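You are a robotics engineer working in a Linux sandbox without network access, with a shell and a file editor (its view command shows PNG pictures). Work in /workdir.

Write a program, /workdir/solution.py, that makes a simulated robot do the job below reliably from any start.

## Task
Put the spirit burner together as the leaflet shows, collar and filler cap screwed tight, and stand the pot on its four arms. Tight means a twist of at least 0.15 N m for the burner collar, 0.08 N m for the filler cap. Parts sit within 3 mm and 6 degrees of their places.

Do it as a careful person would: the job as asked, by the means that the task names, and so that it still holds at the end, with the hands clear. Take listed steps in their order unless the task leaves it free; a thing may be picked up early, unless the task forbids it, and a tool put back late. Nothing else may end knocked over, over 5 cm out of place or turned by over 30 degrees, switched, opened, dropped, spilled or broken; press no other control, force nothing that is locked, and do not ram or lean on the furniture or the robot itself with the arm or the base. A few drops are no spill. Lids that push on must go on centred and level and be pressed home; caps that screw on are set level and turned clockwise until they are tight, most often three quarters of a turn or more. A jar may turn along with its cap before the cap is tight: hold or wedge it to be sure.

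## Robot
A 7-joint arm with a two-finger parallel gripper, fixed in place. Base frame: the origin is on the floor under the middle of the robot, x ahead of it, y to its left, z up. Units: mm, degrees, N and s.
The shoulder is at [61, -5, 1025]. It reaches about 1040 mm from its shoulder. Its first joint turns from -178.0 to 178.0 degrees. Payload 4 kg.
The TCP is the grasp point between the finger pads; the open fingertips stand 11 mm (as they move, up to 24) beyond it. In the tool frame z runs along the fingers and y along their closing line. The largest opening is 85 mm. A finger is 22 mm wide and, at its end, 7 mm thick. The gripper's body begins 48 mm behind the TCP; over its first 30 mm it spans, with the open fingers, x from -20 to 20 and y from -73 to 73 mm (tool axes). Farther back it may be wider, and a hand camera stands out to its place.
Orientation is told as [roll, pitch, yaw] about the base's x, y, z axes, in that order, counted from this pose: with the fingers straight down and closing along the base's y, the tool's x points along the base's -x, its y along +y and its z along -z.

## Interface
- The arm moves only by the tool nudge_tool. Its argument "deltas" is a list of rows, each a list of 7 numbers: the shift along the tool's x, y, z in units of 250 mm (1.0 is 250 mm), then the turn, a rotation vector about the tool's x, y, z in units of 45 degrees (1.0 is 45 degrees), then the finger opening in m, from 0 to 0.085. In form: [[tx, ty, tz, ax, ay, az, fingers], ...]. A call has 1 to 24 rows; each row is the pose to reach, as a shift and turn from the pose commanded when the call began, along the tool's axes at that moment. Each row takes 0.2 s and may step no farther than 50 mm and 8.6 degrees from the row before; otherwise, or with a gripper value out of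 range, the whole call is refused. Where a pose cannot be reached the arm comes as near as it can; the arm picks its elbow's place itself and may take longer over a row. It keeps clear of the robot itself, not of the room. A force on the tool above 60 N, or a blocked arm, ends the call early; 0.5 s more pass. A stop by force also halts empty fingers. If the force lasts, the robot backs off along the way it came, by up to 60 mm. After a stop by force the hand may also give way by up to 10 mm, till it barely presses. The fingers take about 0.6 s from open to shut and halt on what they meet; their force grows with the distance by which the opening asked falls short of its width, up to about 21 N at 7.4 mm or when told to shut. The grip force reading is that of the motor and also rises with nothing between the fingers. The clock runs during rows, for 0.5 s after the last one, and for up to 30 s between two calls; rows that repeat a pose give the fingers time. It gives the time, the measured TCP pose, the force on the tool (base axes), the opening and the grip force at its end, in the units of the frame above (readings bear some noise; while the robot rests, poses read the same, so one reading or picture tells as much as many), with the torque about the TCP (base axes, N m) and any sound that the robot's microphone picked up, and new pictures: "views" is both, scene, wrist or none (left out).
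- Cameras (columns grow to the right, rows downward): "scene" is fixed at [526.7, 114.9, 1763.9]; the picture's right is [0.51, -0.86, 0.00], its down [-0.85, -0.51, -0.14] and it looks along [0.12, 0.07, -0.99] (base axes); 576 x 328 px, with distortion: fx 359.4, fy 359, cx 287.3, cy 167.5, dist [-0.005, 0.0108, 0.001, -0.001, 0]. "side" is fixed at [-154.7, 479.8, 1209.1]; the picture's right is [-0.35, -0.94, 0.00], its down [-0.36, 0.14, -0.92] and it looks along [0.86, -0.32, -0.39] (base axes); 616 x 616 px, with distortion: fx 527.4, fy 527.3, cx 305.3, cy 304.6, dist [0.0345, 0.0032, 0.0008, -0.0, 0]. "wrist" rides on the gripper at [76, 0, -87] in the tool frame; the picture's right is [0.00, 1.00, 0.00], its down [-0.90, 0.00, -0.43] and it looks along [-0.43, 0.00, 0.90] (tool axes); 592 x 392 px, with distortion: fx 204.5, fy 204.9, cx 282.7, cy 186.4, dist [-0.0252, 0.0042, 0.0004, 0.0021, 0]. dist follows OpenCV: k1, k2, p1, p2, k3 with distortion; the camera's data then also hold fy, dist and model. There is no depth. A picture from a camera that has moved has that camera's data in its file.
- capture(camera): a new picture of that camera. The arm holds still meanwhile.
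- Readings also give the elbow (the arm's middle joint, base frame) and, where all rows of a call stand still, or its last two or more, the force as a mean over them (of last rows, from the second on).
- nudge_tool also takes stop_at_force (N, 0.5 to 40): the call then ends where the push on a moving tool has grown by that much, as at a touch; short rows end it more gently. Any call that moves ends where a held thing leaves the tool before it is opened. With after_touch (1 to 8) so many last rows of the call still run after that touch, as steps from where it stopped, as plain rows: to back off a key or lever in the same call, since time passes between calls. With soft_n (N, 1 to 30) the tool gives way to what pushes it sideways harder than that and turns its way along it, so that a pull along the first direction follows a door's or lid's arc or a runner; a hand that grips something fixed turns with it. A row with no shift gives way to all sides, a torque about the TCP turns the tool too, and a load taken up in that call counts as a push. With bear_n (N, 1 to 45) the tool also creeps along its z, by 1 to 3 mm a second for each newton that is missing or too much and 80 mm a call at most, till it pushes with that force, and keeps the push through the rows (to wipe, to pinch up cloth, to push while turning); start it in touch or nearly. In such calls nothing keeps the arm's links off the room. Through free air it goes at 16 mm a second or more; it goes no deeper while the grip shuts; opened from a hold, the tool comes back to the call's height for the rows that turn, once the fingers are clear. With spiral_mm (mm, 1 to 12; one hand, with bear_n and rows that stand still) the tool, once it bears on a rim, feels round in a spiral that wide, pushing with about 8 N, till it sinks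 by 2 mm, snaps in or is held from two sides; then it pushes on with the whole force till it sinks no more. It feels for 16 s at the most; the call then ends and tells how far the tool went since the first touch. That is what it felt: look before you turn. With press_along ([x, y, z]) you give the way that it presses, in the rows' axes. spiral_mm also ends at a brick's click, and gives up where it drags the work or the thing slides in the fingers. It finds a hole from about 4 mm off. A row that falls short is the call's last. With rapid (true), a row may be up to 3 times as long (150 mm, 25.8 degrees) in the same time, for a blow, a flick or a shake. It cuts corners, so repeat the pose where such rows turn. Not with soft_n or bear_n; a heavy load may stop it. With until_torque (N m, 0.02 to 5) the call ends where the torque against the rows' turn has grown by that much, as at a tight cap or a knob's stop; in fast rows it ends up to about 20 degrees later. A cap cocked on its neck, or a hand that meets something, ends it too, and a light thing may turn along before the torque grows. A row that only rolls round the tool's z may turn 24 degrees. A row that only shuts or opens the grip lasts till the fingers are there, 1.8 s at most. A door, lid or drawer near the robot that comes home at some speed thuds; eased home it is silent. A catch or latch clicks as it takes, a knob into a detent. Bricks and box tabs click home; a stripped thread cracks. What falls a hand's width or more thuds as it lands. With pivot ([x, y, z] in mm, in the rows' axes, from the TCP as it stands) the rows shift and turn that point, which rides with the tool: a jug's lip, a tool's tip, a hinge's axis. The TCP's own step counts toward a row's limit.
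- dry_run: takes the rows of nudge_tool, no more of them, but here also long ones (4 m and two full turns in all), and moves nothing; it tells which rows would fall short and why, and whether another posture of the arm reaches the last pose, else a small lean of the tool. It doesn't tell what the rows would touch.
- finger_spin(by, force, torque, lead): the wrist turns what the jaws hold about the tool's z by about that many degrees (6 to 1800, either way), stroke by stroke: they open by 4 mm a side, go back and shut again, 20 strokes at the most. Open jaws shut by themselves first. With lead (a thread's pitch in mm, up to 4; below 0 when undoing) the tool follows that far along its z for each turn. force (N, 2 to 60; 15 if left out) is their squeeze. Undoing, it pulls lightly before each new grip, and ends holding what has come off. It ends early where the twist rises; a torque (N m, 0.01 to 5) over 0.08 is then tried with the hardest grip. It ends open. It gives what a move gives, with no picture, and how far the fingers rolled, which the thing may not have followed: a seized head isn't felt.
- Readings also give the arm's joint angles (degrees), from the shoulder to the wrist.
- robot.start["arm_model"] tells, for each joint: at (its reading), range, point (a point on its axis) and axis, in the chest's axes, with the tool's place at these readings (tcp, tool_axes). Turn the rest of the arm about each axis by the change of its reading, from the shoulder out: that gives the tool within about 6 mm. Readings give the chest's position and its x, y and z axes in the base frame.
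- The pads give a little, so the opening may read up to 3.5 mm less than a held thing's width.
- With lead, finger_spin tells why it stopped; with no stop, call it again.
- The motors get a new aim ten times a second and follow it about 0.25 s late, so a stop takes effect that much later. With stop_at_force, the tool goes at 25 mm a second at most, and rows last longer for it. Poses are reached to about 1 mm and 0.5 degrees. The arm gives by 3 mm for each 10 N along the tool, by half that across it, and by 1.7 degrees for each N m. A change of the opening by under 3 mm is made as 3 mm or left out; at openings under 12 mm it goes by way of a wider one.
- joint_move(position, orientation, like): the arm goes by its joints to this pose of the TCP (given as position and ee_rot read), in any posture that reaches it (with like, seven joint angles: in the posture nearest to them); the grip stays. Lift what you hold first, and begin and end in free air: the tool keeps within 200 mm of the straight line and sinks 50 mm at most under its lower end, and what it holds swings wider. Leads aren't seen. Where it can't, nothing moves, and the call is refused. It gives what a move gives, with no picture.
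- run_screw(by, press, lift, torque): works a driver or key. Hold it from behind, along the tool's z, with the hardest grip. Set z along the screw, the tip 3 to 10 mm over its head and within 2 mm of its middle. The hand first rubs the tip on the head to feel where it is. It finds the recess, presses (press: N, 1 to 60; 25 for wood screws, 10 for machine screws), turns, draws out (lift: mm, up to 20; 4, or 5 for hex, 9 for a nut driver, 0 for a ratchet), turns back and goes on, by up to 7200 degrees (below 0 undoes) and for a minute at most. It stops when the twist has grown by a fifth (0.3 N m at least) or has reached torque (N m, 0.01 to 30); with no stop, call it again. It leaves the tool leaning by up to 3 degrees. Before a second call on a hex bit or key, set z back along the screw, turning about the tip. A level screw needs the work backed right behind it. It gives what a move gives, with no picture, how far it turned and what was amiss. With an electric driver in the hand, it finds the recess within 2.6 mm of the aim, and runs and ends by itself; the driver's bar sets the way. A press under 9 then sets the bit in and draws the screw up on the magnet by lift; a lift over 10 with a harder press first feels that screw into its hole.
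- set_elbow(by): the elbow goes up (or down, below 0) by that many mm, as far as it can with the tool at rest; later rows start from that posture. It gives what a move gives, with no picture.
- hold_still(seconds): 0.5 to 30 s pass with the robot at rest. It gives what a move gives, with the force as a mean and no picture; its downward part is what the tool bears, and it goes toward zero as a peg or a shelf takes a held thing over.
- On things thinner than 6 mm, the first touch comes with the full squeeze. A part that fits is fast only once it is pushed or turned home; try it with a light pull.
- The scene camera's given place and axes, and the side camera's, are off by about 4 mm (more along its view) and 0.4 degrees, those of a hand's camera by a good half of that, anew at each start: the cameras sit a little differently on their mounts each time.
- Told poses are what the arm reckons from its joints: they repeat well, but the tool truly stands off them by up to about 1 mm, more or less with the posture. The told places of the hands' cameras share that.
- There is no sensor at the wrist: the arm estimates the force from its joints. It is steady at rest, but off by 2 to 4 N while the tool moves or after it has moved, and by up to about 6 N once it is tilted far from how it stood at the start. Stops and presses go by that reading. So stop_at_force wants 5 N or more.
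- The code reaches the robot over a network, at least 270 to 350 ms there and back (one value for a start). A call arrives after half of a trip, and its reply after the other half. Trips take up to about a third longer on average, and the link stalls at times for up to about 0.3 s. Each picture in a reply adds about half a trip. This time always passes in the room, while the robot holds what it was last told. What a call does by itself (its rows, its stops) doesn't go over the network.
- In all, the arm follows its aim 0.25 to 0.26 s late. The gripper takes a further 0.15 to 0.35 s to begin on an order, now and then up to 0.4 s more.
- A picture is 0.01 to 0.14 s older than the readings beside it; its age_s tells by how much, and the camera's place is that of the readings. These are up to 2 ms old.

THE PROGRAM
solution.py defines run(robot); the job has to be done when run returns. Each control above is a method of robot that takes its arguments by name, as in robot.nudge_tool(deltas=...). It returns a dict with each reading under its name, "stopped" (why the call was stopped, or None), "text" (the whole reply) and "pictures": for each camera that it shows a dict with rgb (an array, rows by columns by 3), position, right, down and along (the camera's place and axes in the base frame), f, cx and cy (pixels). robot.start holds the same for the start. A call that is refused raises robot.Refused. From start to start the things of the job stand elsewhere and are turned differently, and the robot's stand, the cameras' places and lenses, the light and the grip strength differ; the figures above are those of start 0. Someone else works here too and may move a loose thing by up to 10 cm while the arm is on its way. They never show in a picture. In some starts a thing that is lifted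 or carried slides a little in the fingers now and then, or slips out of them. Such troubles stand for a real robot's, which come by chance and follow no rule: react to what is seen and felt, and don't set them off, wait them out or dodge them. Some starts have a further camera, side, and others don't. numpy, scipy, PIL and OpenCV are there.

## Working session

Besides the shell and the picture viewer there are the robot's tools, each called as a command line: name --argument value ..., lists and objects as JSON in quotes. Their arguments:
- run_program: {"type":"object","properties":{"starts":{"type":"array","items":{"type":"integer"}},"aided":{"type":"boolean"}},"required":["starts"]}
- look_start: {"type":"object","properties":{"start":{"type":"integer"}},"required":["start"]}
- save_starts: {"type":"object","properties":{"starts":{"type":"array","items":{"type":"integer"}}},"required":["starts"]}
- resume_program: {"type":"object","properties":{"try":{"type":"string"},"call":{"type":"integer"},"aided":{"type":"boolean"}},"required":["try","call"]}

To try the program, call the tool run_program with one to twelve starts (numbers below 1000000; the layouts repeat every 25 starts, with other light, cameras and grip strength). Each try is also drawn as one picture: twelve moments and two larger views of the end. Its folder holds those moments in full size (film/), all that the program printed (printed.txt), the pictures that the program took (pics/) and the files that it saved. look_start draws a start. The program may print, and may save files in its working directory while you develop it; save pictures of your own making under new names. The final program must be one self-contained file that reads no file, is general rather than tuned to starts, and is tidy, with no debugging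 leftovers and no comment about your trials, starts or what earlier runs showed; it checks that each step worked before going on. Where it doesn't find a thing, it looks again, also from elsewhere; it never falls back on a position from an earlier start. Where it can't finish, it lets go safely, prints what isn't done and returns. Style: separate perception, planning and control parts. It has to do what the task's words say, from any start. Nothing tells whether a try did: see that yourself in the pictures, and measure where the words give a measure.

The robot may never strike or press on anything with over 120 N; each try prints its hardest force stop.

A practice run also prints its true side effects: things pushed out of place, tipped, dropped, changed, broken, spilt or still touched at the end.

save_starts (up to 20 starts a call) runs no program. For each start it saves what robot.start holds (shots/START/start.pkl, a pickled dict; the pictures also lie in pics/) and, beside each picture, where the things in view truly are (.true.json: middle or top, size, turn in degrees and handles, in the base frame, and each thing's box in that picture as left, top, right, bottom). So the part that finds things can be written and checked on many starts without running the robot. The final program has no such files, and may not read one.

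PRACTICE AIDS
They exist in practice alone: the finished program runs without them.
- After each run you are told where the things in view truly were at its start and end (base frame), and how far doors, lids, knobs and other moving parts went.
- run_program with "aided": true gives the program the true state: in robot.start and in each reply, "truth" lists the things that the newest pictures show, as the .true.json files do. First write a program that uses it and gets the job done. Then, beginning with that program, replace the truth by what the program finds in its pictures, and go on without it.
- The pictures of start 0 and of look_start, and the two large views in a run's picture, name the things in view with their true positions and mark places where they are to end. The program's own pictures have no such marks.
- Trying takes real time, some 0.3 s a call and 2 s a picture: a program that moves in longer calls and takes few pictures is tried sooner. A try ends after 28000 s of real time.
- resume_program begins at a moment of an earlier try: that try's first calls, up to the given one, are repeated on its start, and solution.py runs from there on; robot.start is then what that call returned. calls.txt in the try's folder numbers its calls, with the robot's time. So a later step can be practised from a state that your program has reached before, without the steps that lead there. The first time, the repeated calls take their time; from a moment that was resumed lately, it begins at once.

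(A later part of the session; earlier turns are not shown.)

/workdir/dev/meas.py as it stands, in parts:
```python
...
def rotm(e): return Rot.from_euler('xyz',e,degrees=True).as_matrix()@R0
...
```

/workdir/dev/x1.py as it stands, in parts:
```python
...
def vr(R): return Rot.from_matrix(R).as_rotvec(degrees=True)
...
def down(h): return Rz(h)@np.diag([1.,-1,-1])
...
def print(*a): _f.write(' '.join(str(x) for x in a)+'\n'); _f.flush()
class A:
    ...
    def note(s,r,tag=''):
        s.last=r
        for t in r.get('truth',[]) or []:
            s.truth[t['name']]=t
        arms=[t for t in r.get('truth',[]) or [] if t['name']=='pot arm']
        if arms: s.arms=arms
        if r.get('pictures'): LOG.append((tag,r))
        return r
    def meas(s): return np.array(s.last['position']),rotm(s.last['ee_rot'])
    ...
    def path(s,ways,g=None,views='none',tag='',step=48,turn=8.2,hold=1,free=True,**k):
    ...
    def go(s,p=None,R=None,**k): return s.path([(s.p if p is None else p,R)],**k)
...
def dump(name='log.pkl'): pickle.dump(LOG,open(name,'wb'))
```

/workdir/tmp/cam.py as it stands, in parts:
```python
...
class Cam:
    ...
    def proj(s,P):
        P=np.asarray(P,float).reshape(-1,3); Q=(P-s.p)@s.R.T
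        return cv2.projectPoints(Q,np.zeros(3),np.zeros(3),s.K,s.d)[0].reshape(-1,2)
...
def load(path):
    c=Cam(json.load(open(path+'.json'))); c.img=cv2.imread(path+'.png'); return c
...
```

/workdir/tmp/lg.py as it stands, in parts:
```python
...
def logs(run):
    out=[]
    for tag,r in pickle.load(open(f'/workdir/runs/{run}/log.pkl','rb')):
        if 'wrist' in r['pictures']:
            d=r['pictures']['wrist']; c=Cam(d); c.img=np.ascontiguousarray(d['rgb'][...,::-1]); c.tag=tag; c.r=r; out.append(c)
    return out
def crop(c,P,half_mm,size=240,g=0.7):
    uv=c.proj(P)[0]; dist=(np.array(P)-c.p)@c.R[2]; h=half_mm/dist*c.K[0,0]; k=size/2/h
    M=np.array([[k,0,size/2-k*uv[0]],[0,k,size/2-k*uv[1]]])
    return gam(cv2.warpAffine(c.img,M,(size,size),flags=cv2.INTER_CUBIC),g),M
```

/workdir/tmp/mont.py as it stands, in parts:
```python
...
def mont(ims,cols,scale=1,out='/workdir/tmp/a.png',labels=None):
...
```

```bash
cd /workdir; cat tmp/cam.py tmp/mont.py tmp/lg.py tmp/tab.py; cat dev/fit0.py dev/meas.py
```

```text
import numpy as np, cv2, json
class Cam:
    def __init__(s,d):
        s.p=np.array(d['position'],float); s.R=np.array([d['right'],d['down'],d['along']],float)
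        u,_,vt=np.linalg.svd(s.R); s.R=u@vt
        s.K=np.array([[d['f'],0,d['cx']],[0,d.get('fy',d['f']),d['cy']],[0,0,1]]); s.d=np.array(d.get('dist',[0]*5),float)
    def proj(s,P):
        P=np.asarray(P,float).reshape(-1,3); Q=(P-s.p)@s.R.T
        return cv2.projectPoints(Q,np.zeros(3),np.zeros(3),s.K,s.d)[0].reshape(-1,2)
    def ray(s,uv):
        n=cv2.undistortPointsIter(np.asarray(uv,float).reshape(-1,1,2),s.K,s.d,None,None,(3,30,1e-9)).reshape(-1,2)
        r=np.c_[n,np.ones(len(n))]@s.R
        return r/np.linalg.norm(r,axis=1,keepdims=True)
    def onz(s,uv,z):
        r=s.ray(uv); return s.p+r*((z-s.p[2])/r[:,2])[:,None]
def load(path):
    c=Cam(json.load(open(path+'.json'))); c.img=cv2.imread(path+'.png'); return c
def tri(cs,uvs):
    A=np.zeros((3,3));b=np.zeros(3)
    for c,uv in zip(cs,uvs):
        r=c.ray(uv)[0]; M=np.eye(3)-np.outer(r,r); A+=M;b+=M@c.p
    return np.linalg.solve(A,b)
import cv2,sys,glob,numpy as np
def mont(ims,cols,scale=1,out='/workdir/tmp/a.png',labels=None):
    ims=[cv2.resize(i,None,fx=scale,fy=scale,interpolation=cv2.INTER_CUBIC if scale>=1 else cv2.INTER_AREA) for i in ims]
    h=max(i.shape[0] for i in ims); w=max(i.shape[1] for i in ims)
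    rows=(len(ims)+cols-1)//cols
    o=np.zeros((rows*h,cols*w,3),np.uint8)
    for k,i in enumerate(ims):
        y,x=k//cols*h,k%cols*w
        o[y:y+i.shape[0],x:x+i.shape[1]]=i
        if labels: cv2.putText(o,str(labels[k]),(x+3,y+14),0,0.45,(0,255,255),1)
    cv2.imwrite(out,o)
def gam(i,g=0.7): return (255*(i/255.)**g).astype(np.uint8)
import pickle,sys,numpy as np,cv2
sys.path.insert(0,'/workdir/tmp')
from cam import *
from mont import *
def logs(run):
    out=[]
    for tag,r in pickle.load(open(f'/workdir/runs/{run}/log.pkl','rb')):
        if 'wrist' in r['pictures']:
            d=r['pictures']['wrist']; c=Cam(d); c.img=np.ascontiguousarray(d['rgb'][...,::-1]); c.tag=tag; c.r=r; out.append(c)
    return out
def crop(c,P,half_mm,size=240,g=0.7):
    uv=c.proj(P)[0]; dist=(np.array(P)-c.p)@c.R[2]; h=half_mm/dist*c.K[0,0]; k=size/2/h
    M=np.array([[k,0,size/2-k*uv[0]],[0,k,size/2-k*uv[1]]])
    return gam(cv2.warpAffine(c.img,M,(size,size),flags=cv2.INTER_CUBIC),g),M
import json,glob,pickle,os,numpy as np,sys
def things(s):
    out={}
    for f in glob.glob(f'/workdir/shots/{s}/pics/*.true.json'):
        for t in json.load(open(f))['things']:
            out[(t['name'],tuple(t['centre']))]=t
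    return list(out.values())
if __name__=='__main__':
  for s in sorted(int(x) for x in os.listdir('/workdir/shots')):
    T=things(s)
    d=pickle.load(open(f'/workdir/shots/{s}/start.pkl','rb'))
    wb=[t for t in T if t['name']=='wick tube'][0]
    c=np.array(wb['centre'][:2])+np.array([162,-29])
    u=np.array([1,-1])/2**.5; v=np.array([1,1])/2**.5
    print('---',s,'board',c,list(d['pictures']),d['position'])
    line=''
    for t in sorted(T,key=lambda t:t['name']):
        if t['name'] in('spirit tank','fibre seal','flame crown','wind guard','copper snuffer','burner collar','filler cap','one cup pot'):
            p=np.array(t['centre'][:2])-c
            flag='' if t['tilt']==0 and t['foot_top_z'][0]==737 else f" **z{t['centre'][2]:.0f} tilt{t['tilt']}**"
            line+=f"{t['name'].split()[-1]}({p@u:.0f},{p@v:.0f}"+(f",y{t['yaw']:.0f}" if t['name'] in('spirit tank','one cup pot') else '')+f"){flag} "
    print('   ',line)
import numpy as np, cv2
from scipy.spatial.transform import Rotation as Rot
def rv(w): return Rot.from_rotvec(w,degrees=True).as_matrix()
class Lathe:
    def __init__(s,prof,at=(0,0),soft=()):
        s.prof=np.array(prof,float); s.at=np.array([at[0],at[1],0.]); s.soft=soft
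        s.n=None
    def edges(s,eye,ns=None):
        P=[];T=[];e=eye-s.at; counts=[]
        k=0
        for i,(r,z) in enumerate(s.prof):
            if r<0.01 or i in s.soft: continue
            n=ns[k] if ns else int(np.clip(r*3,24,140)); k+=1; counts.append(n)
            a=np.arange(n)*2*np.pi/n
            P.append(np.c_[r*np.cos(a),r*np.sin(a),np.full(n,z)]); T.append(np.c_[-np.sin(a),np.cos(a),np.zeros(n)])
        for (r0,z0),(r1,z1) in zip(s.prof[:-1],s.prof[1:]):
            n=ns[k] if ns else (int(abs(z1-z0)/1.5) if z1-z0>2.5 else 0); k+=1; counts.append(n)
            if not n: continue
            c=np.clip((r0+(r1-r0)/(z1-z0)*(e[2]-z0))/max(np.hypot(*e[:2]),1e-6),-1,1)
            t=(np.arange(n)+.5)/n
            for sg in(-1,1):
                a=np.arctan2(e[1],e[0])+sg*np.arccos(c); d=np.array([np.cos(a),np.sin(a),0])
                A=d*r0+[0,0,z0];B=d*r1+[0,0,z1]
                P.append(A+t[:,None]*(B-A)+(0 if abs(c)<1 else np.array([0,0,1e4]))); T.append(np.tile((B-A)/np.linalg.norm(B-A),(n,1)))
        return np.vstack(P)+s.at,np.vstack(T),counts
    def hit(s,o,d):
        o=o-s.at; best=np.full(len(d),np.inf)
        with np.errstate(all='ignore'):
          for (r0,z0),(r1,z1) in zip(s.prof[:-1],s.prof[1:]):
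            if abs(z1-z0)<1e-3:
                t=(z0-o[2])/d[:,2]; r=np.hypot(o[0]+t*d[:,0],o[1]+t*d[:,1]); ok=(r>=min(r0,r1))&(r<=max(r0,r1))&(t>0)
                best=np.where(ok&(t<best),t,best)
            else:
                k=(r1-r0)/(z1-z0); m=r0+k*(o[2]-z0)
                a=d[:,0]**2+d[:,1]**2-(k*d[:,2])**2; b=o[0]*d[:,0]+o[1]*d[:,1]-m*k*d[:,2]; c=o[0]**2+o[1]**2-m*m
                q=np.sqrt(b*b-a*c-1e-4)
                for t in((-b-q)/a,(-b+q)/a):
                    z=o[2]+t*d[:,2]; ok=(z>=min(z0,z1))&(z<=max(z0,z1))&(t>0)
                    best=np.where(ok&(t<best),t,best)
        return best
class Box:
    def __init__(s,lo,hi,turn=0,top=False): s.lo=np.array(lo,float); s.hi=np.array(hi,float); s.R=rv([0,0,turn]); s.top=top
    def edges(s,eye,ns=None):
        P=[];T=[];counts=[];k=0
        for ax in range(2 if s.top else 3):
            o=[i for i in range(3) if i!=ax]
            for a in(s.lo,s.hi):
                for b in((s.hi,) if s.top else (s.lo,s.hi)):
                    n=ns[k] if ns else int(np.clip((s.hi[ax]-s.lo[ax])/2,2,60)); k+=1; counts.append(n)
                    p=np.zeros((n,3)); p[:,ax]=s.lo[ax]+(np.arange(n)+1)/(n+1)*(s.hi[ax]-s.lo[ax]); p[:,o[0]]=a[o[0]]; p[:,o[1]]=b[o[1]]
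                    P.append(p);T.append(np.tile(np.eye(3)[ax],(n,1)))
        return np.vstack(P)@s.R.T,np.vstack(T)@s.R.T,counts
    def hit(s,o,d):
        if s.top: return np.full(len(d),np.inf)
        o=o@s.R; d=d@s.R
        with np.errstate(all='ignore'):
            a=(s.lo+.02-o)/d;b=(s.hi-.02-o)/d
        t0=np.minimum(a,b).max(1);t1=np.maximum(a,b).min(1)
        return np.where((t0<t1)&(t0>0),t0,np.inf)
def model_edges(model,eye,ns=None):
    E=[m.edges(eye,ns[i] if ns else None) for i,m in enumerate(model)]
    return np.vstack([e[0] for e in E]),np.vstack([e[1] for e in E]),[e[2] for e in E]
def visible(model,eye,P):
    d=P-eye; L=np.linalg.norm(d,axis=1); d=d/L[:,None]
    return (np.min([m.hit(eye,d) for m in model],0)>L-0.4)&(P[:,2]<5e3)
def project(c,P,Rc=None,pc=None):
    Q=(P-(c.p if pc is None else pc))@(c.R if Rc is None else Rc).T
    x=Q[:,0]/Q[:,2];y=Q[:,1]/Q[:,2];r=x*x+y*y;k1,k2,p1,p2,k3=c.d
    g=1+r*(k1+r*(k2+r*k3))
    return np.c_[c.K[0,0]*(x*g+2*p1*x*y+p2*(r+2*x*x))+c.K[0,2],c.K[1,1]*(y*g+p1*(r+2*y*y)+2*p2*x*y)+c.K[1,2]]
def search(img,uv,n,rng):
    st=0.5; o=np.arange(-rng-1.5,rng+1.51,st)
    t=np.c_[-n[:,1],n[:,0]]; S=0
    for k in(-1,0,1):
        X=(uv+k*t)[:,None,:]+o[None,:,None]*n[:,None,:]
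        S=S+cv2.remap(img,X[...,0].astype('f4'),X[...,1].astype('f4'),cv2.INTER_CUBIC,borderMode=cv2.BORDER_REPLICATE)/3
    G=np.linalg.norm(S[:,3:]+S[:,2:-1]-S[:,1:-2]-S[:,:-3],axis=2)/2; o=(o[3:]+o[:-3])/2
    pk=(G[:,1:-1]>=G[:,:-2])&(G[:,1:-1]>G[:,2:])
    sc=np.where(pk,np.sqrt(G[:,1:-1])*np.exp(-.5*(o[1:-1]/(rng*.6))**2),0); i=sc.argmax(1)+1; k=np.arange(len(uv))
    a,b,c=G[k,i-1],G[k,i],G[k,i+1]
    return o[i]+st*.5*(a-c)/np.minimum(a-2*b+c,-1e-6),np.where(sc.max(1)>0,b,0)
import sys; sys.path[:0]=['/workdir/tmp','/workdir/dev']
from lg import *; from fit0 import *
from scipy.optimize import least_squares
R0=np.diag([-1.,1.,-1.])
def rotm(e): return Rot.from_euler('xyz',e,degrees=True).as_matrix()@R0
_a=np.radians(25.53); MR=np.array([[0,1,0],[-np.cos(_a),0,-np.sin(_a)],[-np.sin(_a),0,np.cos(_a)]])
def camfix(c,x):
    Rt=rotm(c.r['ee_rot']); return MR@rv(x[3:6]).T@Rt.T,c.r['position']+Rt@(x[:3]+[75.7,0,-87])
FM=np.zeros((392,592),np.uint8)
for poly in ([(192,215),(220,215),(222,250),(200,300),(225,325),(250,315),(345,315),(365,325),(370,300),(350,250),(352,215),(385,215),(430,275),(480,275),(592,380),(592,392),(0,392),(0,375),(95,275),(145,275)],): cv2.fillPoly(FM,[np.array(poly)],1)
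def solve(items,par,free,prior={},rngs=(5,4,3,2,2,1.5,1.5),verbose=True):
    """items: list of (view, fn(par)->(model,R,t), calkey)"""
    for c,_,_ in items: c.f=c.img.astype('f4')
    def cal(p,k): return np.array([p[k+n] for n in('x','y','z','a','b','c')])
    for rng in rngs:
        M=[]
        for c,fn,k in items:
            model,R,t=fn(par); Rc,pc=camfix(c,cal(par,k)); eye=(pc-t)@R
            P,T,ns=model_edges(model,eye); vis=visible(model,eye,P)
            uv=project(c,P@R.T+t,Rc,pc); d=project(c,(P+T*.1)@R.T+t,Rc,pc)-uv; d/=np.linalg.norm(d,axis=1,keepdims=True)+1e-12; n=np.c_[d[:,1],-d[:,0]]
            vis&=(uv[:,0]>4)&(uv[:,0]<587)&(uv[:,1]>4)&(uv[:,1]<387)
            i=np.where(vis)[0]; i=i if getattr(fn,'hand',0) else i[FM[uv[i,1].astype(int),uv[i,0].astype(int)]==0]
            off,g=search(c.f,uv[i],n[i],rng); M.append((ns,i,uv[i]+off[:,None]*n[i],n[i],np.clip((g-4)/16,0,1)))
        def res(x):
            p=dict(par); p.update(zip(free,x)); out=[]
            for (c,fn,k),(ns,i,q,n,w) in zip(items,M):
                model,R,t=fn(p); Rc,pc=camfix(c,cal(p,k)); P=model_edges(model,(pc-t)@R,ns)[0][i]
                out.append(np.clip(((project(c,P@R.T+t,Rc,pc)-q)*n).sum(1),-20,20)*w)
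            out.append([(p[k]-m)/s*.3 for k,(m,s) in prior.items()])
            out.append((x-x0)*0.05)
            return np.concatenate(out)
        x0=np.array([par[k] for k in free],float)
        r=least_squares(res,x0,loss='cauchy',f_scale=max(.3,rng/5),max_nfev=6,diff_step=None,x_scale=1.0)
        par.update(zip(free,r.x))
    if verbose: print('med',np.median(np.abs(r.fun)).round(3),{k:round(float(par[k]),2) for k in free})
    return par
def draw(items,par,half,size=400,cols=3,out='/workdir/tmp/a.png',dz=0):
    ims=[]
    for c,fn,k in items:
        model,R,t=fn(par); Rc,pc=camfix(c,np.array([par[k+n] for n in 'xyzabc'])); eye=(pc-t)@R
        P,T,ns=model_edges(model,eye); P=P[visible(model,eye,P)]
        h=half(c) if callable(half) else half
        im,M=crop(c,(P.mean(0))@R.T+t,h,size)
        for u in project(c,P@R.T+t,Rc,pc)@M[:,:2].T+M[:,2]: cv2.circle(im,tuple(np.round(u*8).astype(int)),8,(255,0,0),-1,cv2.LINE_AA,3)
        ims.append(im)
    mont(ims,cols,1,out)
def tank(p):
    m=[Lathe([(p['fr'],0),(p['fr'],p['f0']),(p['dr'],p['fz']),(p['dr'],p['dz']),(p['sr0'],p['dz']),(p['sr1'],p['sz']),(p['nr'],p['sz']),(p['nr'],p['nz']),(p['hr'],p['nz']),(p['hr'],10),(0,10)],soft=(0,9)),
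       Lathe([(p['lr'],p['dz']),(p['lr'],p['lz']),(p['lh'],p['lz']),(0,p['lz'])],(0,-p['ld'])),
       Lathe([(p['pr'],p['dz']),(p['pr'],p['pz0']),(p['pr1'],p['pz']),(0,p['pz'])],(p['pd'],0),soft=(1,))]
    for a in(45,135,225,315):
        m+=[Box((p['k0'],-p['kw'],p['fz']),(p['k1'],p['kw'],p['kz']),a),Box((p['i0'],-p['iw'],0),(p['i1'],p['iw'],p['kz']),a,True)]
    return m
TP=dict(fr=82.3,f0=7,fz=2,dr=55.1,dz=32,sr0=26.2,sr1=24,sz=36.6,nr=10,nz=48,hr=7.5,lr=6,lz=43.5,lh=3.4,ld=44,pr=6.6,pz0=41,pr1=5.1,pz=46,pd=44,k0=57.7,k1=77,kw=5.4,kz=36,i0=59.7,i1=75.2,iw=3.6)
if __name__=='__main__':
    L=[c for c in logs('005_start1') if c.tag.startswith('tank')]
    par=dict(TP,X=494,Y=287,Zt=737,yaw=44,**{'c'+n:0 for n in'xyzabc'})
    fn=lambda p:(tank(p),rv([0,0,p['yaw']]),np.array([p['X'],p['Y'],p['Zt']]))
    items=[(c,fn,'c') for c in L]
    pr={'c'+n:(0,2.4 if n in'xyz' else .25) for n in'xyzabc'}
    cal=['c'+n for n in'xyzabc']
    solve(items,par,['X','Y','yaw']+cal+['dz','dr','kz','k0','k1'],pr,rngs=(6,5,4))
    solve(items,par,['X','Y','yaw']+cal+[k for k in TP if k not in('fr',)],pr)
    draw(items,par,95,600)
```

```bash
cd /workdir; cat dev/m4.py dev/m5.py dev/e2.py dev/e3.py; python3 - <<'E'
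import sys; sys.path.insert(0,'tmp')
from lg import *
for r in ('007_start2','006_start0'):
    print(r,[(i,c.tag) for i,c in enumerate(logs(r))])
E
```

```text
from meas import *
L=logs('007_start2'); T={t['name']:t for c in L[:3] for t in c.r['truth']}
M={'fibre seal':(lambda p:[Lathe([(p['sR'],0),(p['sR'],p['sh']),(p['sr'],p['sh']),(p['sr'],0)])],dict(sR=10.5,sh=4,sr=6.5)),
'burner collar':(lambda p:[Lathe([(p['oR'],0),(p['oR'],p['oh']),(p['or'],p['oh']),(p['or'],14)],soft=(3,))],{'oR':15.3,'oh':18,'or':6.5}),
'flame crown':(lambda p:[Lathe([(p['wR'],0),(p['wR'],p['wh']),(p['wr'],p['wd']),(p['wr'],0)])],dict(wR=13,wh=13,wr=6.6,wd=9)),
'filler cap':(lambda p:[Lathe([(p['fR'],0),(p['fR'],p['fh0']),(p['fR1'],p['fh']),(0,p['fh'])],soft=(1,))],dict(fR=10.5,fh0=18,fR1=9.5,fh=20)),
'copper snuffer':(lambda p:[Lathe([(p['nR'],0),(p['nR'],p['nz0']),(p['nr1'],p['nz1']),(p['nr1'],p['nz2']),(p['nr2'],p['nz2']),(p['nr2'],p['nz3']),(p['nr3'],p['nh']),(0,p['nh'])],soft=(2,3,5))],dict(nR=10.3,nz0=19,nr1=3,nz1=26,nz2=30,nr2=6.5,nz3=38,nr3=5.5,nh=40)),
'wind guard':(lambda p:[Lathe([(p['gR'],0),(p['gR'],p['gh']),(p['gr'],p['gh']),(p['gr'],0)])],dict(gR=29,gh=38,gr=26.5)),
'wick tube':(lambda p:[Lathe([(p['tR'],5),(p['tR'],p['tz']),(p['tr'],p['tz']),(p['tr'],p['th']-1),(p['tr']-1,p['th']),(0,p['th'])],soft=(0,3)),Box((-p['bw'],-p['bw'],0),(p['bw'],p['bw'],p['bh']),45),Box((-p['bi'],-p['bi'],0),(p['bi'],p['bi'],p['bh']),45,True)],dict(tR=6,tz=47,tr=5,th=55,bw=18,bh=20,bi=7))}
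par=dict(TP,X=543,Y=208,Zt=737,yaw=-48,**{'c'+n:0 for n in'xyzabc'})
pr={'c'+n:(0,2.4 if n in'xyz' else .25) for n in'xyzabc'}; cal=list(pr)
items=[(c,lambda p:(tank(p),rv([0,0,p['yaw']]),np.array([p['X'],p['Y'],p['Zt']])),'c') for c in L if c.tag=='over']
pos=['X','Y','yaw'];dims=[];its=[]
for n,(f,d) in M.items():
    par.update(d); dims+=list(d); par[n+'X'],par[n+'Y']=T[n]['centre'][:2]; pos+=[n+'X',n+'Y']
    for c in [c for c in L if c.tag==n][:2 if n=='wind guard' else 3]: its.append((c,lambda p,f=f,n=n:(f(p),np.eye(3),np.array([p[n+'X'],p[n+'Y'],737])),'c'))
solve(items+its,par,pos+cal,pr,rngs=(6,5,4,3),verbose=False)
solve(items+its,par,pos+cal+dims,pr,rngs=(3,2,2,2))
draw(its,par,lambda c:{'wind guard':42,'wick tube':38}.get(c.tag,24),280,7)
from meas import *
import pickle
from multiprocessing import Pool
def pads(p,w,k):
    e=p['e'+k]; return [Box((-p['px'],w/2+p['d'+k],e-p['pl']),(p['px'],w/2+p['pt'],e)),Box((-p['px'],-w/2-p['pt'],e-p['pl']),(p['px'],-w/2-p['d'+k],e))]
def one(s):
    L=logs(f'008_start{s}'); t=[t for t in L[0].r['truth'] if t['name']=='spirit tank'][0]
    par=dict(TP,X=t['centre'][0],Y=t['centre'][1],Zt=737,yaw=t['yaw'],**{'c'+n:0 for n in'xyzabc'})
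    pr={'c'+n:(0,3 if n in'xyz' else .3) for n in'xyzabc'}; cal=list(pr)
    fn=lambda p:(tank(p),rv([0,0,p['yaw']]),np.array([p['X'],p['Y'],p['Zt']]))
    items=[(c,fn,'c') for c in L if c.tag in('cal','first')]
    solve(items,par,['X','Y','yaw']+cal,pr,rngs=(10,8,6,5,4,3,2,2),verbose=False)
    its=[];free=['px','pt','pl'];par.update(px=11,pt=7,pl=37.5)
    for c in [c for c in L if c.tag=='cal'][:1]+[c for c in L if c.tag=='grip'][:4]:
        w=c.r['gripper_width']; k=str(round(w)); par['e'+k]=11+.95*(np.sqrt(57.15**2-(w/2-4.9)**2)-43.04); par['d'+k]=0; free+=['e'+k,'d'+k]
        def f(p,c=c,w=w,k=k): 
            R=rotm(c.r['ee_rot']); return pads(p,w,k),R,np.array(c.r['position'])+R@[p['ox'],p['oy'],0]
        f.hand=1; its.append((c,f,'c'))
    par.update(ox=0,oy=0)
    solve(its,par,free[3:]+['oy'],rngs=(3,2),verbose=False); solve(its,par,free+['oy'],rngs=(2,1.5,1.5),verbose=False)
    if s==4: draw(its[:4],par,70,700,2)
    return s,t,par,free
if __name__=='__main__':
    out={}
    for s,t,par,free in Pool(2).map(one,[3,4,6,8,10,14,17,18,19,20,22,23]):
        out[s]=par
        print(s,np.round([par['X']-t['centre'][0],par['Y']-t['centre'][1],par['yaw']-t['yaw']],1),np.round([par['c'+n] for n in'xyzabc'],2),np.round([par[k] for k in free+['oy']],1).tolist())
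    pickle.dump(out,open('/workdir/tmp/cal8.pkl','wb'))
def run(robot):
    a=A(robot)
    W=np.array(a.truth['wick tube']['centre']); c=np.array([W[0]+162,W[1]-29,0])
    a.hop(c+Z*1000-V*40,down(45),z=1000,views='wrist',tag='over')
    a.hop(c+Z*950-V*20-U*200,down(45),views='wrist',tag='over')
    names=['wick tube','fibre seal','flame crown','copper snuffer','burner collar','filler cap','wind guard','one cup pot','arm rack']
    odd=[n for n in names if n in a.truth and a.truth[n]['tilt']>5]
    for name in odd or names:
        if name not in a.truth: continue
        t=a.truth[name]; T=np.array(t['centre'])
        big=name in('one cup pot','arm rack')
        if name=='arm rack': T=T+Z*30
        if name=='one cup pot': T=T-35*np.array([np.cos(np.radians(t['yaw'])),np.sin(np.radians(t['yaw'])),0])
        left=(T-c)@U<-250
        for h,pitch in (((45,10),(-45,40),(-90,35),(120,15)) if odd else ((45,5),(-45,45),(135,30 if left else 45))):
            p,R=view(T,h,pitch,850 if big else 815)
            if max(reach(p,R),reach(np.r_[p[:2],860],R))>728: print('skip',name,h); continue
            a.hop(p,R,z=860 if not big else 880,views='wrist',tag=name)
    a.go(np.r_[a.p[:2],900])
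    dump()
def run(robot):
    a=A(robot)
    W=np.array(a.truth['wick tube']['centre']); c=np.array([W[0]+162,W[1]-29,0]); T=np.array(a.truth['spirit tank']['centre'])*[1,1,0]
    def fit(p,R):
        for t in range(0,40,2):
            o=np.array([np.cos(np.radians(az(p))),np.sin(np.radians(az(p))),0]); S=rv(np.cross(-Z,o)*t)@R
            if reach(p,S)<722: return p,S
    def cam(P,h,height,pitch=12):
        R=down(h)@Ry(25.5-pitch); d=R@LOOK
        return fit(P*[1,1,0]+Z*737+d/d[2]*height-R@CAM,R)
    a.hop(*cam(T,45,370),z=980,views='wrist',tag='first')
    for h in(45,-45,135):
        a.go(*fit(T+Z*815,down(h)),views='wrist',tag='cal')
    for du,dv,h in((-215,-60,80),(-215,110,45),(0,110,45),(0,-70,45),(190,-50,10),(190,110,10)):
        a.hop(*cam(c+U*du+V*dv,h,270),z=880,views='wrist',tag='survey')
    P=c-U*120+V*20
    a.hop(P+Z*850,down(45))
    for g in(60,32,21,12,0):
        a.go(g=g,hold=3,views='wrist',tag='grip')
    a.go(g=85,hold=2)
    dump()
007_start2 [(0, ''), (1, 'over'), (2, 'over'), (3, 'wick tube'), (4, 'wick tube'), (5, 'wick tube'), (6, 'fibre seal'), (7, 'fibre seal'), (8, 'fibre seal'), (9, 'flame crown'), (10, 'flame crown'), (11, 'flame crown'), (12, 'copper snuffer'), (13, 'copper snuffer'), (14, 'copper snuffer'), (15, 'burner collar'), (16, 'burner collar'), (17, 'burner collar'), (18, 'filler cap'), (19, 'filler cap'), (20, 'wind guard'), (21, 'wind guard'), (22, 'wind guard'), (23, 'one cup pot'), (24, 'one cup pot'), (25, 'arm rack'), (26, 'arm rack'), (27, 'arm rack')]
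006_start0 [(0, ''), (1, 'over'), (2, 'over'), (3, 'over'), (4, 'over'), (5, 'over'), (6, 'over'), (7, 'wick tube'), (8, 'wick tube'), (9, 'wick tube'), (10, 'wick tube'), (11, 'fibre seal'), (12, 'fibre seal'), (13, 'fibre seal'), (14, 'fibre seal'), (15, 'flame crown'), (16, 'flame crown'), (17, 'flame crown'), (18, 'flame crown'), (19, 'copper snuffer'), (20, 'copper snuffer'), (21, 'copper snuffer'), (22, 'copper snuffer'), (23, 'burner collar'), (24, 'burner collar'), (25, 'burner collar'), (26, 'burner collar'), (27, 'filler cap'), (28, 'filler cap'), (29, 'filler cap'), (30, 'filler cap'), (31, 'wind guard'), (32, 'wind guard'), (33, 'wind guard'), (34, 'wind guard'), (35, 'one cup pot'), (36, 'one cup pot'), (37, 'one cup pot'), (38, 'one cup pot'), (39, 'arm rack'), (40, 'arm rack'), (41, 'arm rack'), (42, 'arm rack')]
```

View /workdir/start0/pics/000_side.png

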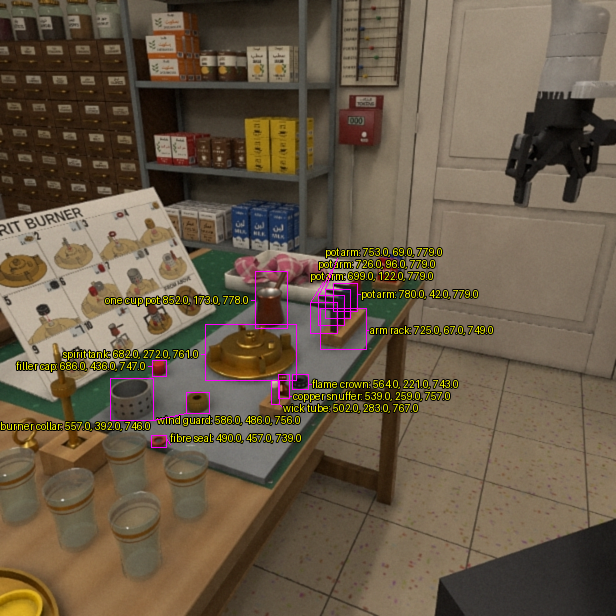

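```bash
cd /workdir; python3 - <<'E'
import sys; sys.path.insert(0,'tmp')
from lg import *
L=logs('007_start2'); M=logs('006_start0')
ims=[]
for Lx in (L,M):
  T={t['name']:t for c in Lx for t in c.r['truth']}
  for c in Lx:
    if c.tag=='one cup pot': ims.append(crop(c,T[c.tag]['centre'],85,420)[0])
mont(ims,3,1,'tmp/a.png')
ims=[]
for Lx in (L,M):
  T={t['name']:t for c in Lx for t in c.r['truth']}
  for c in Lx:
    if c.tag=='arm rack': ims.append(crop(c,np.array(T[c.tag]['centre'])+[0,0,25],100,480)[0])
mont(ims,3,1,'tmp/b.png')
for t in L[1].r['truth']: print(t)
E
```

```text
{'name': 'spirit tank', 'centre': [543.0, 208.0, 761.0], 'size': [164.0, 164.0, 48.0], 'yaw': -48.0, 'tilt': 0, 'foot_top_z': [737.0, 785.0]}
{'name': 'wick tube', 'centre': [396.0, 247.0, 767.0], 'size': [12.0, 12.0, 50.0], 'yaw': -45.0, 'tilt': 0, 'foot_top_z': [742.0, 792.0]}
{'name': 'fibre seal', 'centre': [306.0, 337.0, 739.0], 'size': [21.0, 21.0, 4.0], 'yaw': -29.0, 'tilt': 0, 'foot_top_z': [737.0, 741.0]}
{'name': 'flame crown', 'centre': [482.0, 330.0, 743.0], 'size': [26.0, 28.0, 13.0], 'yaw': -144.0, 'tilt': 0, 'foot_top_z': [737.0, 750.0]}
{'name': 'wind guard', 'centre': [457.0, 447.0, 756.0], 'size': [58.0, 58.0, 38.0], 'yaw': -87.0, 'tilt': 0, 'foot_top_z': [737.0, 775.0]}
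{'name': 'copper snuffer', 'centre': [562.0, 390.0, 757.0], 'size': [21.0, 21.0, 40.0], 'yaw': 141.0, 'tilt': 0, 'foot_top_z': [737.0, 777.0]}
{'name': 'pot arm', 'centre': [593.0, 87.0, 779.0], 'size': [52.0, 4.0, 75.0], 'yaw': -135.0, 'tilt': 2, 'foot_top_z': [740.0, 817.0]}
{'name': 'pot arm', 'centre': [620.0, 60.0, 779.0], 'size': [52.0, 4.0, 75.0], 'yaw': -135.0, 'tilt': 2, 'foot_top_z': [740.0, 817.0]}
{'name': 'pot arm', 'centre': [647.0, 33.0, 779.0], 'size': [52.0, 4.0, 75.0], 'yaw': -135.0, 'tilt': 2, 'foot_top_z': [740.0, 817.0]}
{'name': 'pot arm', 'centre': [674.0, 6.0, 779.0], 'size': [52.0, 4.0, 75.0], 'yaw': -135.0, 'tilt': 2, 'foot_top_z': [740.0, 817.0]}
{'name': 'one cup pot', 'centre': [781.0, 198.0, 778.0], 'size': [133.0, 62.0, 82.0], 'yaw': -53.0, 'tilt': 0, 'foot_top_z': [737.0, 819.0]}
{'name': 'burner collar', 'centre': [315.0, 261.0, 746.0], 'size': [30.0, 32.0, 18.0], 'yaw': -31.0, 'tilt': 0, 'foot_top_z': [737.0, 755.0]}
{'name': 'filler cap', 'centre': [646.0, 126.0, 747.0], 'size': [21.0, 21.0, 20.0], 'yaw': 21.0, 'tilt': 0, 'foot_top_z': [737.0, 757.0]}
{'name': 'grey work board', 'centre': [559.0, 219.0, 731.0], 'size': [540.0, 300.0, 12.0], 'yaw': -45.0, 'tilt': 0, 'foot_top_z': [725.0, 737.0]}
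{'name': 'wick block', 'centre': [396.0, 247.0, 747.0], 'size': [36.0, 36.0, 20.0], 'yaw': -45.0, 'tilt': 0, 'foot_top_z': [737.0, 757.0]}
{'name': 'arm rack', 'centre': [619.0, 32.0, 749.0], 'size': [144.0, 44.0, 25.0], 'yaw': -45.0, 'tilt': 0, 'foot_top_z': [737.0, 762.0]}
```

View /workdir/tmp/a.png

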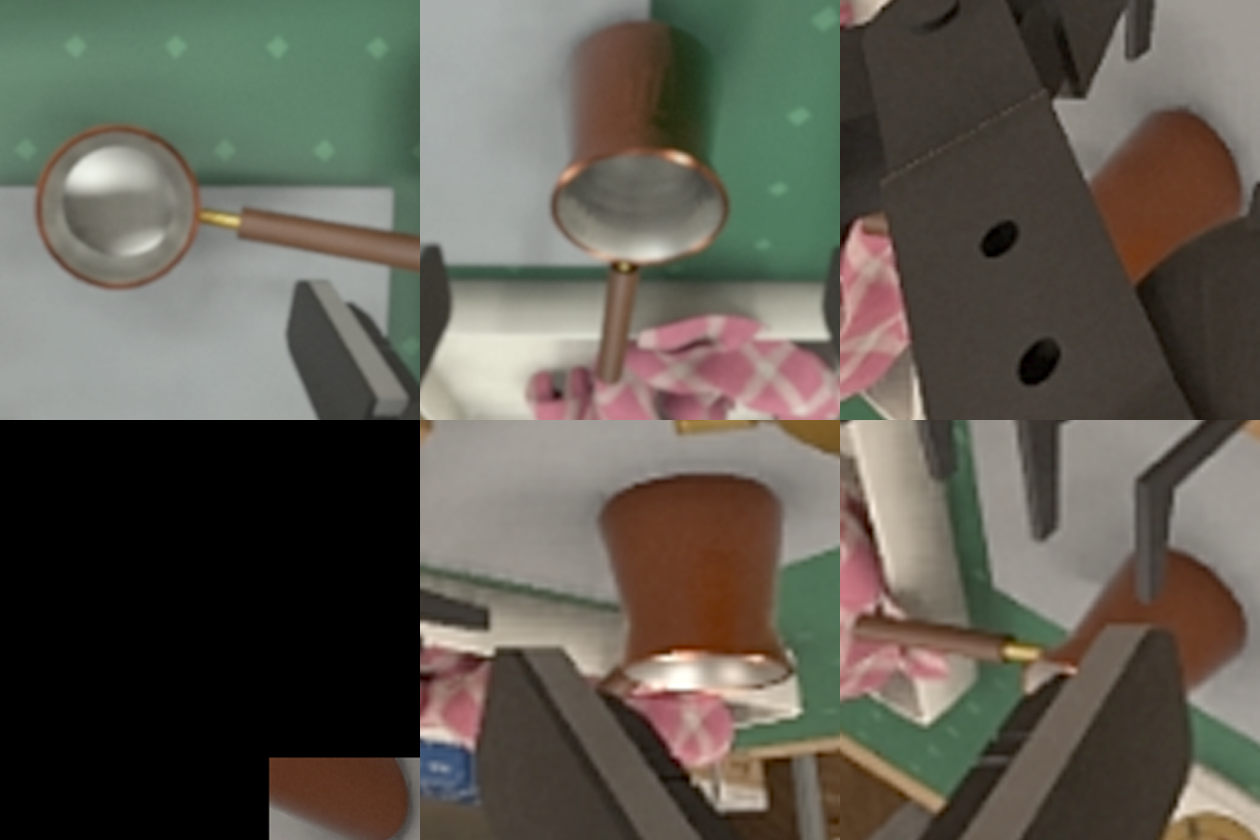

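View /workdir/tmp/b.png

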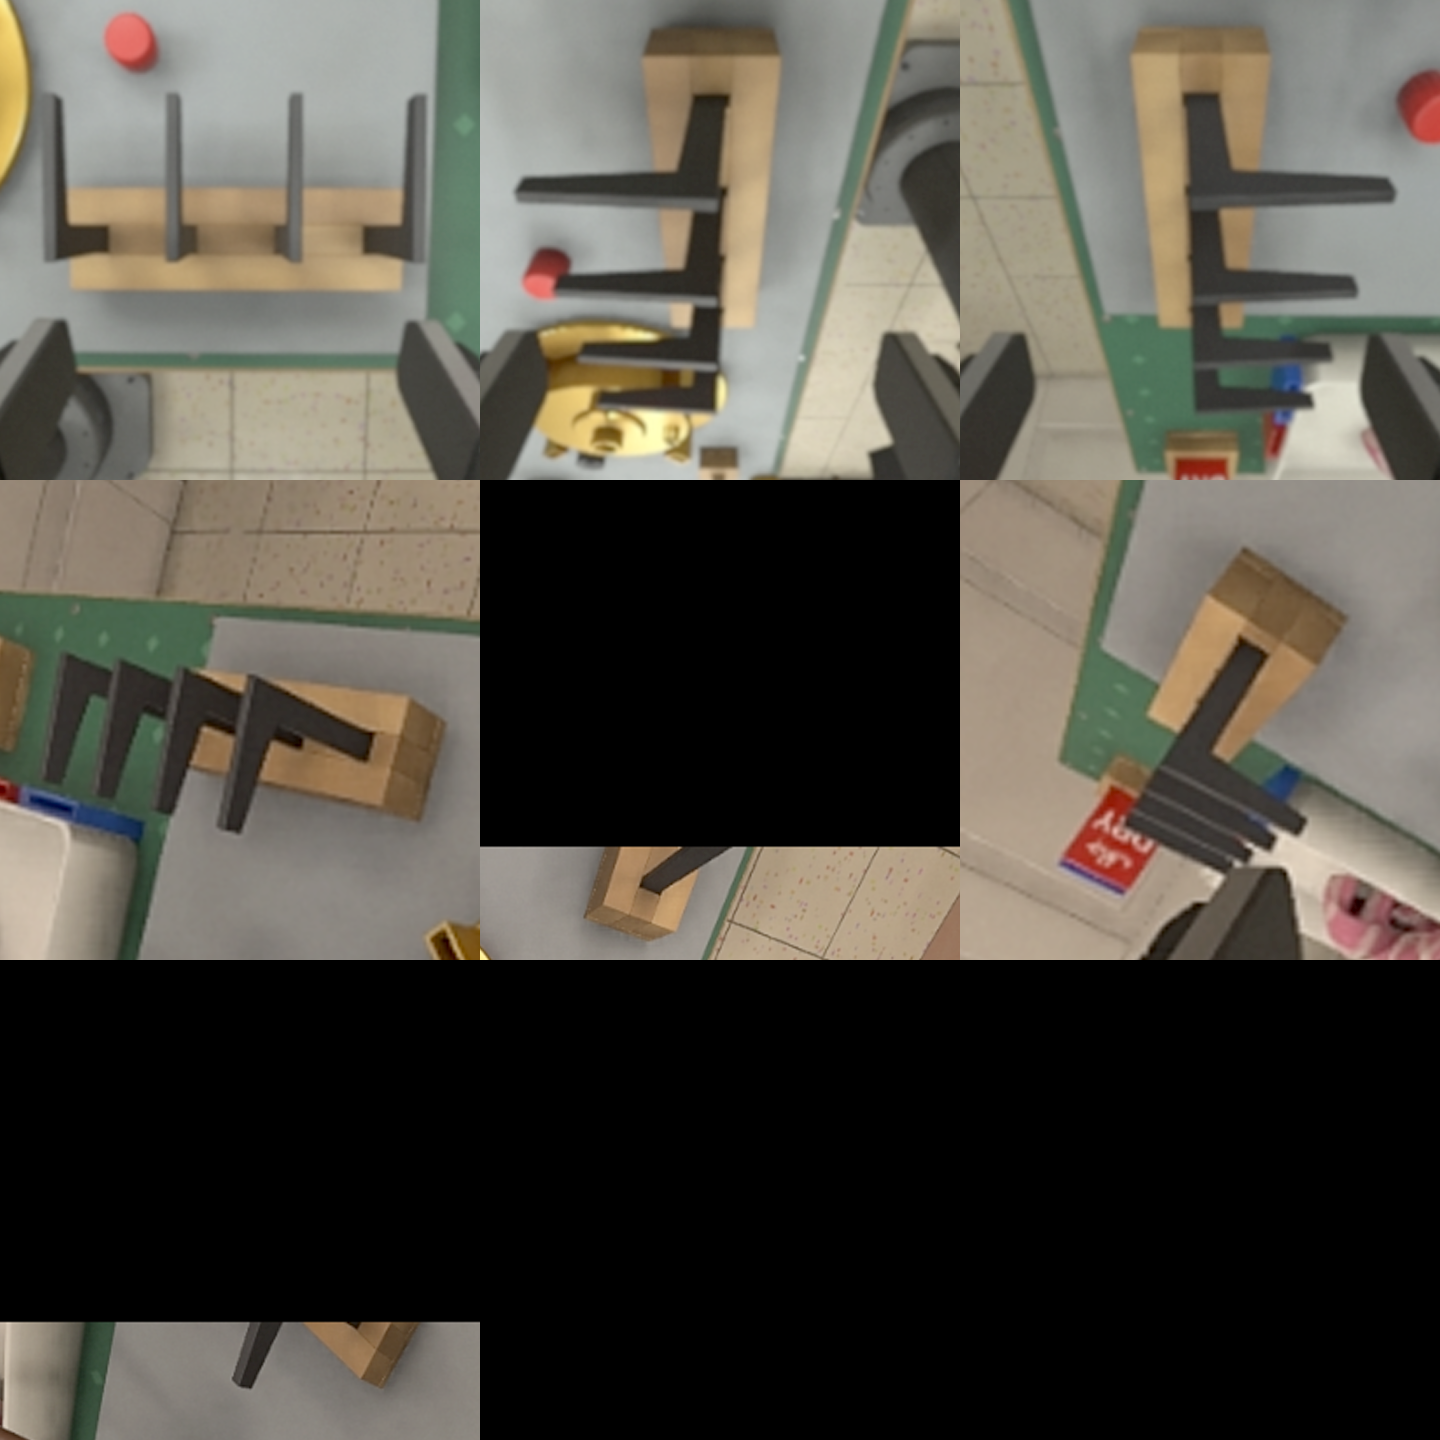

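```bash
cd /workdir; cat > dev/e4.py <<'E'
def run(robot):
    a=A(robot)
    d=robot.start['pictures']['side']; P=np.array(d['position'])+np.array(d['along'])*400-Z*85
    h0=np.degrees(np.arctan2(d['along'][1],d['along'][0]))
    for h,g in((h0+90,85),(h0+180,85),(h0+180,32),(h0+180,0),(h0+90,21),(h0,21),(h0-45,21)):
        a.go(P,down(h),g=g,hold=3)
        a.note(robot.capture(camera='side'),'side')
    # fine moves
    a.go(P+[100,-100,-50],down(45),hold=2)
    for k in range(4):
        T=a.p+[[20,0,0],[0,20,-10],[-30,5,-30],[0,0,-20]][k]; TR=down(45+10*k)
        a.go(T,TR,hold=1,tag='aim')
        for i in range(3):
            p,R=a.meas(); print('   miss',np.round(p-T,2),np.round(vr(R@TR.T),2))
            a.go(a.p+T-p,TR@R.T@a.R,hold=0,tag='fix')
        p,R=a.meas(); print('   miss',np.round(p-T,2),np.round(vr(R@TR.T),2))
    dump()
E
cat dev/x1.py dev/e4.py > solution.py
```

```text
(no output)
```

run_program --starts '[0]' --aided true

```text
start 0: the program crashed; ended at 9 s after 3 calls; force stops 0; side effects: none; picture: runs/009_start0/film.png
truly, at the start (base frame, mm): spirit tank middle [682.0, 272.0, 761.0], turned -45.0 degrees; wick tube middle [502.0, 283.0, 767.0], turned -45.0 degrees; fibre seal middle [490.0, 457.0, 739.0], turned 91.0 degrees; flame crown middle [564.0, 221.0, 743.0], turned 96.0 degrees; wind guard middle [586.0, 486.0, 756.0], turned -68.0 degrees; copper snuffer middle [539.0, 259.0, 757.0], turned -140.0 degrees; pot arm middle [699.0, 122.0, 779.0], turned -135.0 degrees; pot arm middle [726.0, 96.0, 779.0], turned -135.0 degrees; pot arm middle [753.0, 69.0, 779.0], turned -135.0 degrees; pot arm middle [780.0, 42.0, 779.0], turned -135.0 degrees; one cup pot middle [852.0, 173.0, 778.0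], turned -37.0 degrees; burner collar middle [557.0, 392.0, 746.0], turned 12.0 degrees; filler cap middle [686.0, 436.0, 747.0], turned 123.0 degrees; arm rack middle [725.0, 67.0, 749.0], turned -45.0 degrees
truly, at the end (base frame, mm): spirit tank middle [682.0, 272.0, 761.0], turned -45.0 degrees; wick tube middle [502.0, 283.0, 767.0], turned -45.0 degrees; fibre seal middle [490.0, 457.0, 739.0], turned 91.0 degrees; flame crown middle [564.0, 221.0, 743.0], turned 96.0 degrees; wind guard middle [586.0, 486.0, 756.0], turned -68.0 degrees; copper snuffer middle [539.0, 259.0, 757.0], turned -140.0 degrees; pot arm middle [699.0, 122.0, 779.0], turned -135.0 degrees; pot arm middle [726.0, 96.0, 779.0], turned -135.0 degrees; pot arm middle [753.0, 69.0, 779.0], turned -135.0 degrees; pot arm middle [780.0, 42.0, 779.0], turned -135.0 degrees; one cup pot middle [852.0, 173.0, 778.0], turned -37.0 degrees; burner collar middle [557.0, 392.0, 746.0], turned 12.0 degrees; filler cap middle [686.0, 436.0, 747.0], turned 123.0 degrees; small tea glass middle [297.0, 495.0, 764.0], turned -45.0 degrees; small tea glass middle [357.0, 435.0, 764.0], turned -45.0 degrees; small tea glass middle [361.0, 559.0, 764.0], turned -45.0 degrees
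Traceback (most recent call last):
  File "solution.py", line 86, in run
    a.go(P,down(h),g=g,hold=3)
    ~~~~^^^^^^^^^^^^^^^^^^^^^^
  File "solution.py", line 66, in go
    def go(s,p=None,R=None,**k): return s.path([(s.p if p is None else p,R)],**k)
                                        ~~~~~~^^^^^^^^^^^^^^^^^^^^^^^^^^^^^^^^^^^
  File "solution.py", line 55, in path
    P=s.rows(ways,step,turn); P+=[P[-1]]*hold
  File "solution.py", line 47, in rows
    if j7 is None: j7=s.last['joint angles'][6]; j7=j7+wrap(h0-az(p)-j7)
                      ~~~~~~^^^^^^^^^^^^^^^^
KeyError: 'joint angles'
```

```bash
cd /workdir; sed -i "s/a.note(robot.capture(camera='side'),'side')/r=robot.capture(camera='side'); print(list(r),r['text']); LOG.append(('side',dict(a.last,pictures=r['pictures'])))/" dev/e4.py; cat dev/x1.py dev/e4.py > solution.py
```

```text
(no output)
```

run_program --starts '[0]' --aided true

```text
start 0: the program ran to its end; ended at 52 s after 32 calls; force stops 0; side effects: none; picture: runs/010_start0/film.png
truly, at the start (base frame, mm): spirit tank middle [682.0, 272.0, 761.0], turned -45.0 degrees; wick tube middle [502.0, 283.0, 767.0], turned -45.0 degrees; fibre seal middle [490.0, 457.0, 739.0], turned 91.0 degrees; flame crown middle [564.0, 221.0, 743.0], turned 96.0 degrees; wind guard middle [586.0, 486.0, 756.0], turned -68.0 degrees; copper snuffer middle [539.0, 259.0, 757.0], turned -140.0 degrees; pot arm middle [699.0, 122.0, 779.0], turned -135.0 degrees; pot arm middle [726.0, 96.0, 779.0], turned -135.0 degrees; pot arm middle [753.0, 69.0, 779.0], turned -135.0 degrees; pot arm middle [780.0, 42.0, 779.0], turned -135.0 degrees; one cup pot middle [852.0, 173.0, 778.0], turned -37.0 degrees; burner collar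 middle [557.0, 392.0, 746.0], turned 12.0 degrees; filler cap middle [686.0, 436.0, 747.0], turned 123.0 degrees; arm rack middle [725.0, 67.0, 749.0], turned -45.0 degrees
truly, at the end (base frame, mm): spirit tank middle [682.0, 272.0, 761.0], turned -45.0 degrees; wick tube middle [502.0, 283.0, 767.0], turned -45.0 degrees; fibre seal middle [490.0, 457.0, 739.0], turned 91.0 degrees; flame crown middle [564.0, 221.0, 743.0], turned 96.0 degrees; wind guard middle [586.0, 486.0, 756.0], turned -68.0 degrees; copper snuffer middle [539.0, 259.0, 757.0], turned -140.0 degrees; pot arm middle [699.0, 122.0, 779.0], turned -135.0 degrees; pot arm middle [726.0, 96.0, 779.0], turned -135.0 degrees; pot arm middle [753.0, 69.0, 779.0], turned -135.0 degrees; pot arm middle [780.0, 42.0, 779.0], turned -135.0 degrees; one cup pot middle [852.0, 173.0, 778.0], turned -37.0 degrees; burner collar middle [557.0, 392.0, 746.0], turned 12.0 degrees; filler cap middle [686.0, 436.0, 747.0], turned 123.0 degrees; small tea glass middle [357.0, 435.0, 764.0], turned -45.0 degrees; small tea glass middle [297.0, 495.0, 764.0], turned -45.0 degrees; wick block middle [502.0, 283.0, 747.0], turned -45.0 degrees
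```

```bash
cd /workdir; grep -E "miss|pictures" runs/010_start0/log.txt | cut -c1-160 | tail -18; cat > tmp/g.py <<'E'
import sys; sys.path[:0]=['/workdir/tmp','/workdir/dev']
from meas import *
ims=[]
for tag,r in pickle.load(open('/workdir/runs/010_start0/log.pkl','rb')):
    if tag!='side': continue
    d=r['pictures']['side']; c=Cam(d); c.img=np.ascontiguousarray(d['rgb'][...,::-1]); R=rotm(r['ee_rot']); p=np.array(r['position'])
    im,M=crop(c,p+R@[0,0,-85],125,500,0.55)
    ax=int(np.argmax(np.abs(c.R[0]@R)[:2]))
    for a in range(-100,101,20):
        for z in range(-180,21,20):
            q=np.zeros(3); q[ax]=a; q[2]=z
            u=c.proj(p+R@q)[0]@M[:,:2].T+M[:,2]; cv2.circle(im,tuple(np.round(u).astype(int)),2 if a==0 or z==0 else 1,(0,0,255) if a>0 else (0,255,0),-1)
    ims.append(im)
mont(ims[:6],3)
E
python3 tmp/g.py
```

```text
['stopped', 'text', 'taken', 'truth', 'pictures'] taken
['stopped', 'text', 'taken', 'truth', 'pictures'] taken
   miss [-0.58 -0.16 -0.04] [-0.    0.14  0.1 ]
   miss [0.52 0.24 0.16] [-0.    0.14  0.1 ]
   miss [-0.48 -0.16 -0.04] [ 0.21 -0.35 -0.4 ]
   miss [0.72 0.54 0.16] [-0.    0.14  0.1 ]
   miss [-0.32  0.36  0.04] [-0.16  0.11  0.1 ]
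   miss [-0.32  0.06 -0.46] [ 0.19 -0.25 -0.  ]
   miss [ 0.68 -0.84  0.64] [-0.02  0.14 -0.  ]
   miss [-0.12  0.16 -0.46] [-0.11  0.2  -0.  ]
   miss [-0.98 -0.26 -0.04] [ 0.1  -0.27  0.2 ]
   miss [0.82 0.74 0.26] [-0.05  0.13 -0.  ]
   miss [ 0.02 -0.86 -0.64] [-0.05  0.13 -0.3 ]
   miss [-0.38  0.34  0.46] [-0.05  0.13  0.2 ]
   miss [-0.22 -0.24 -0.36] [0. 0. 0.]
   miss [-0.12 -0.24 -0.46] [0. 0. 0.]
   miss [1.08 0.16 0.74] [ 0.   0.  -0.1]
   miss [-0.72  0.46 -0.36] [0. 0. 0.]
```

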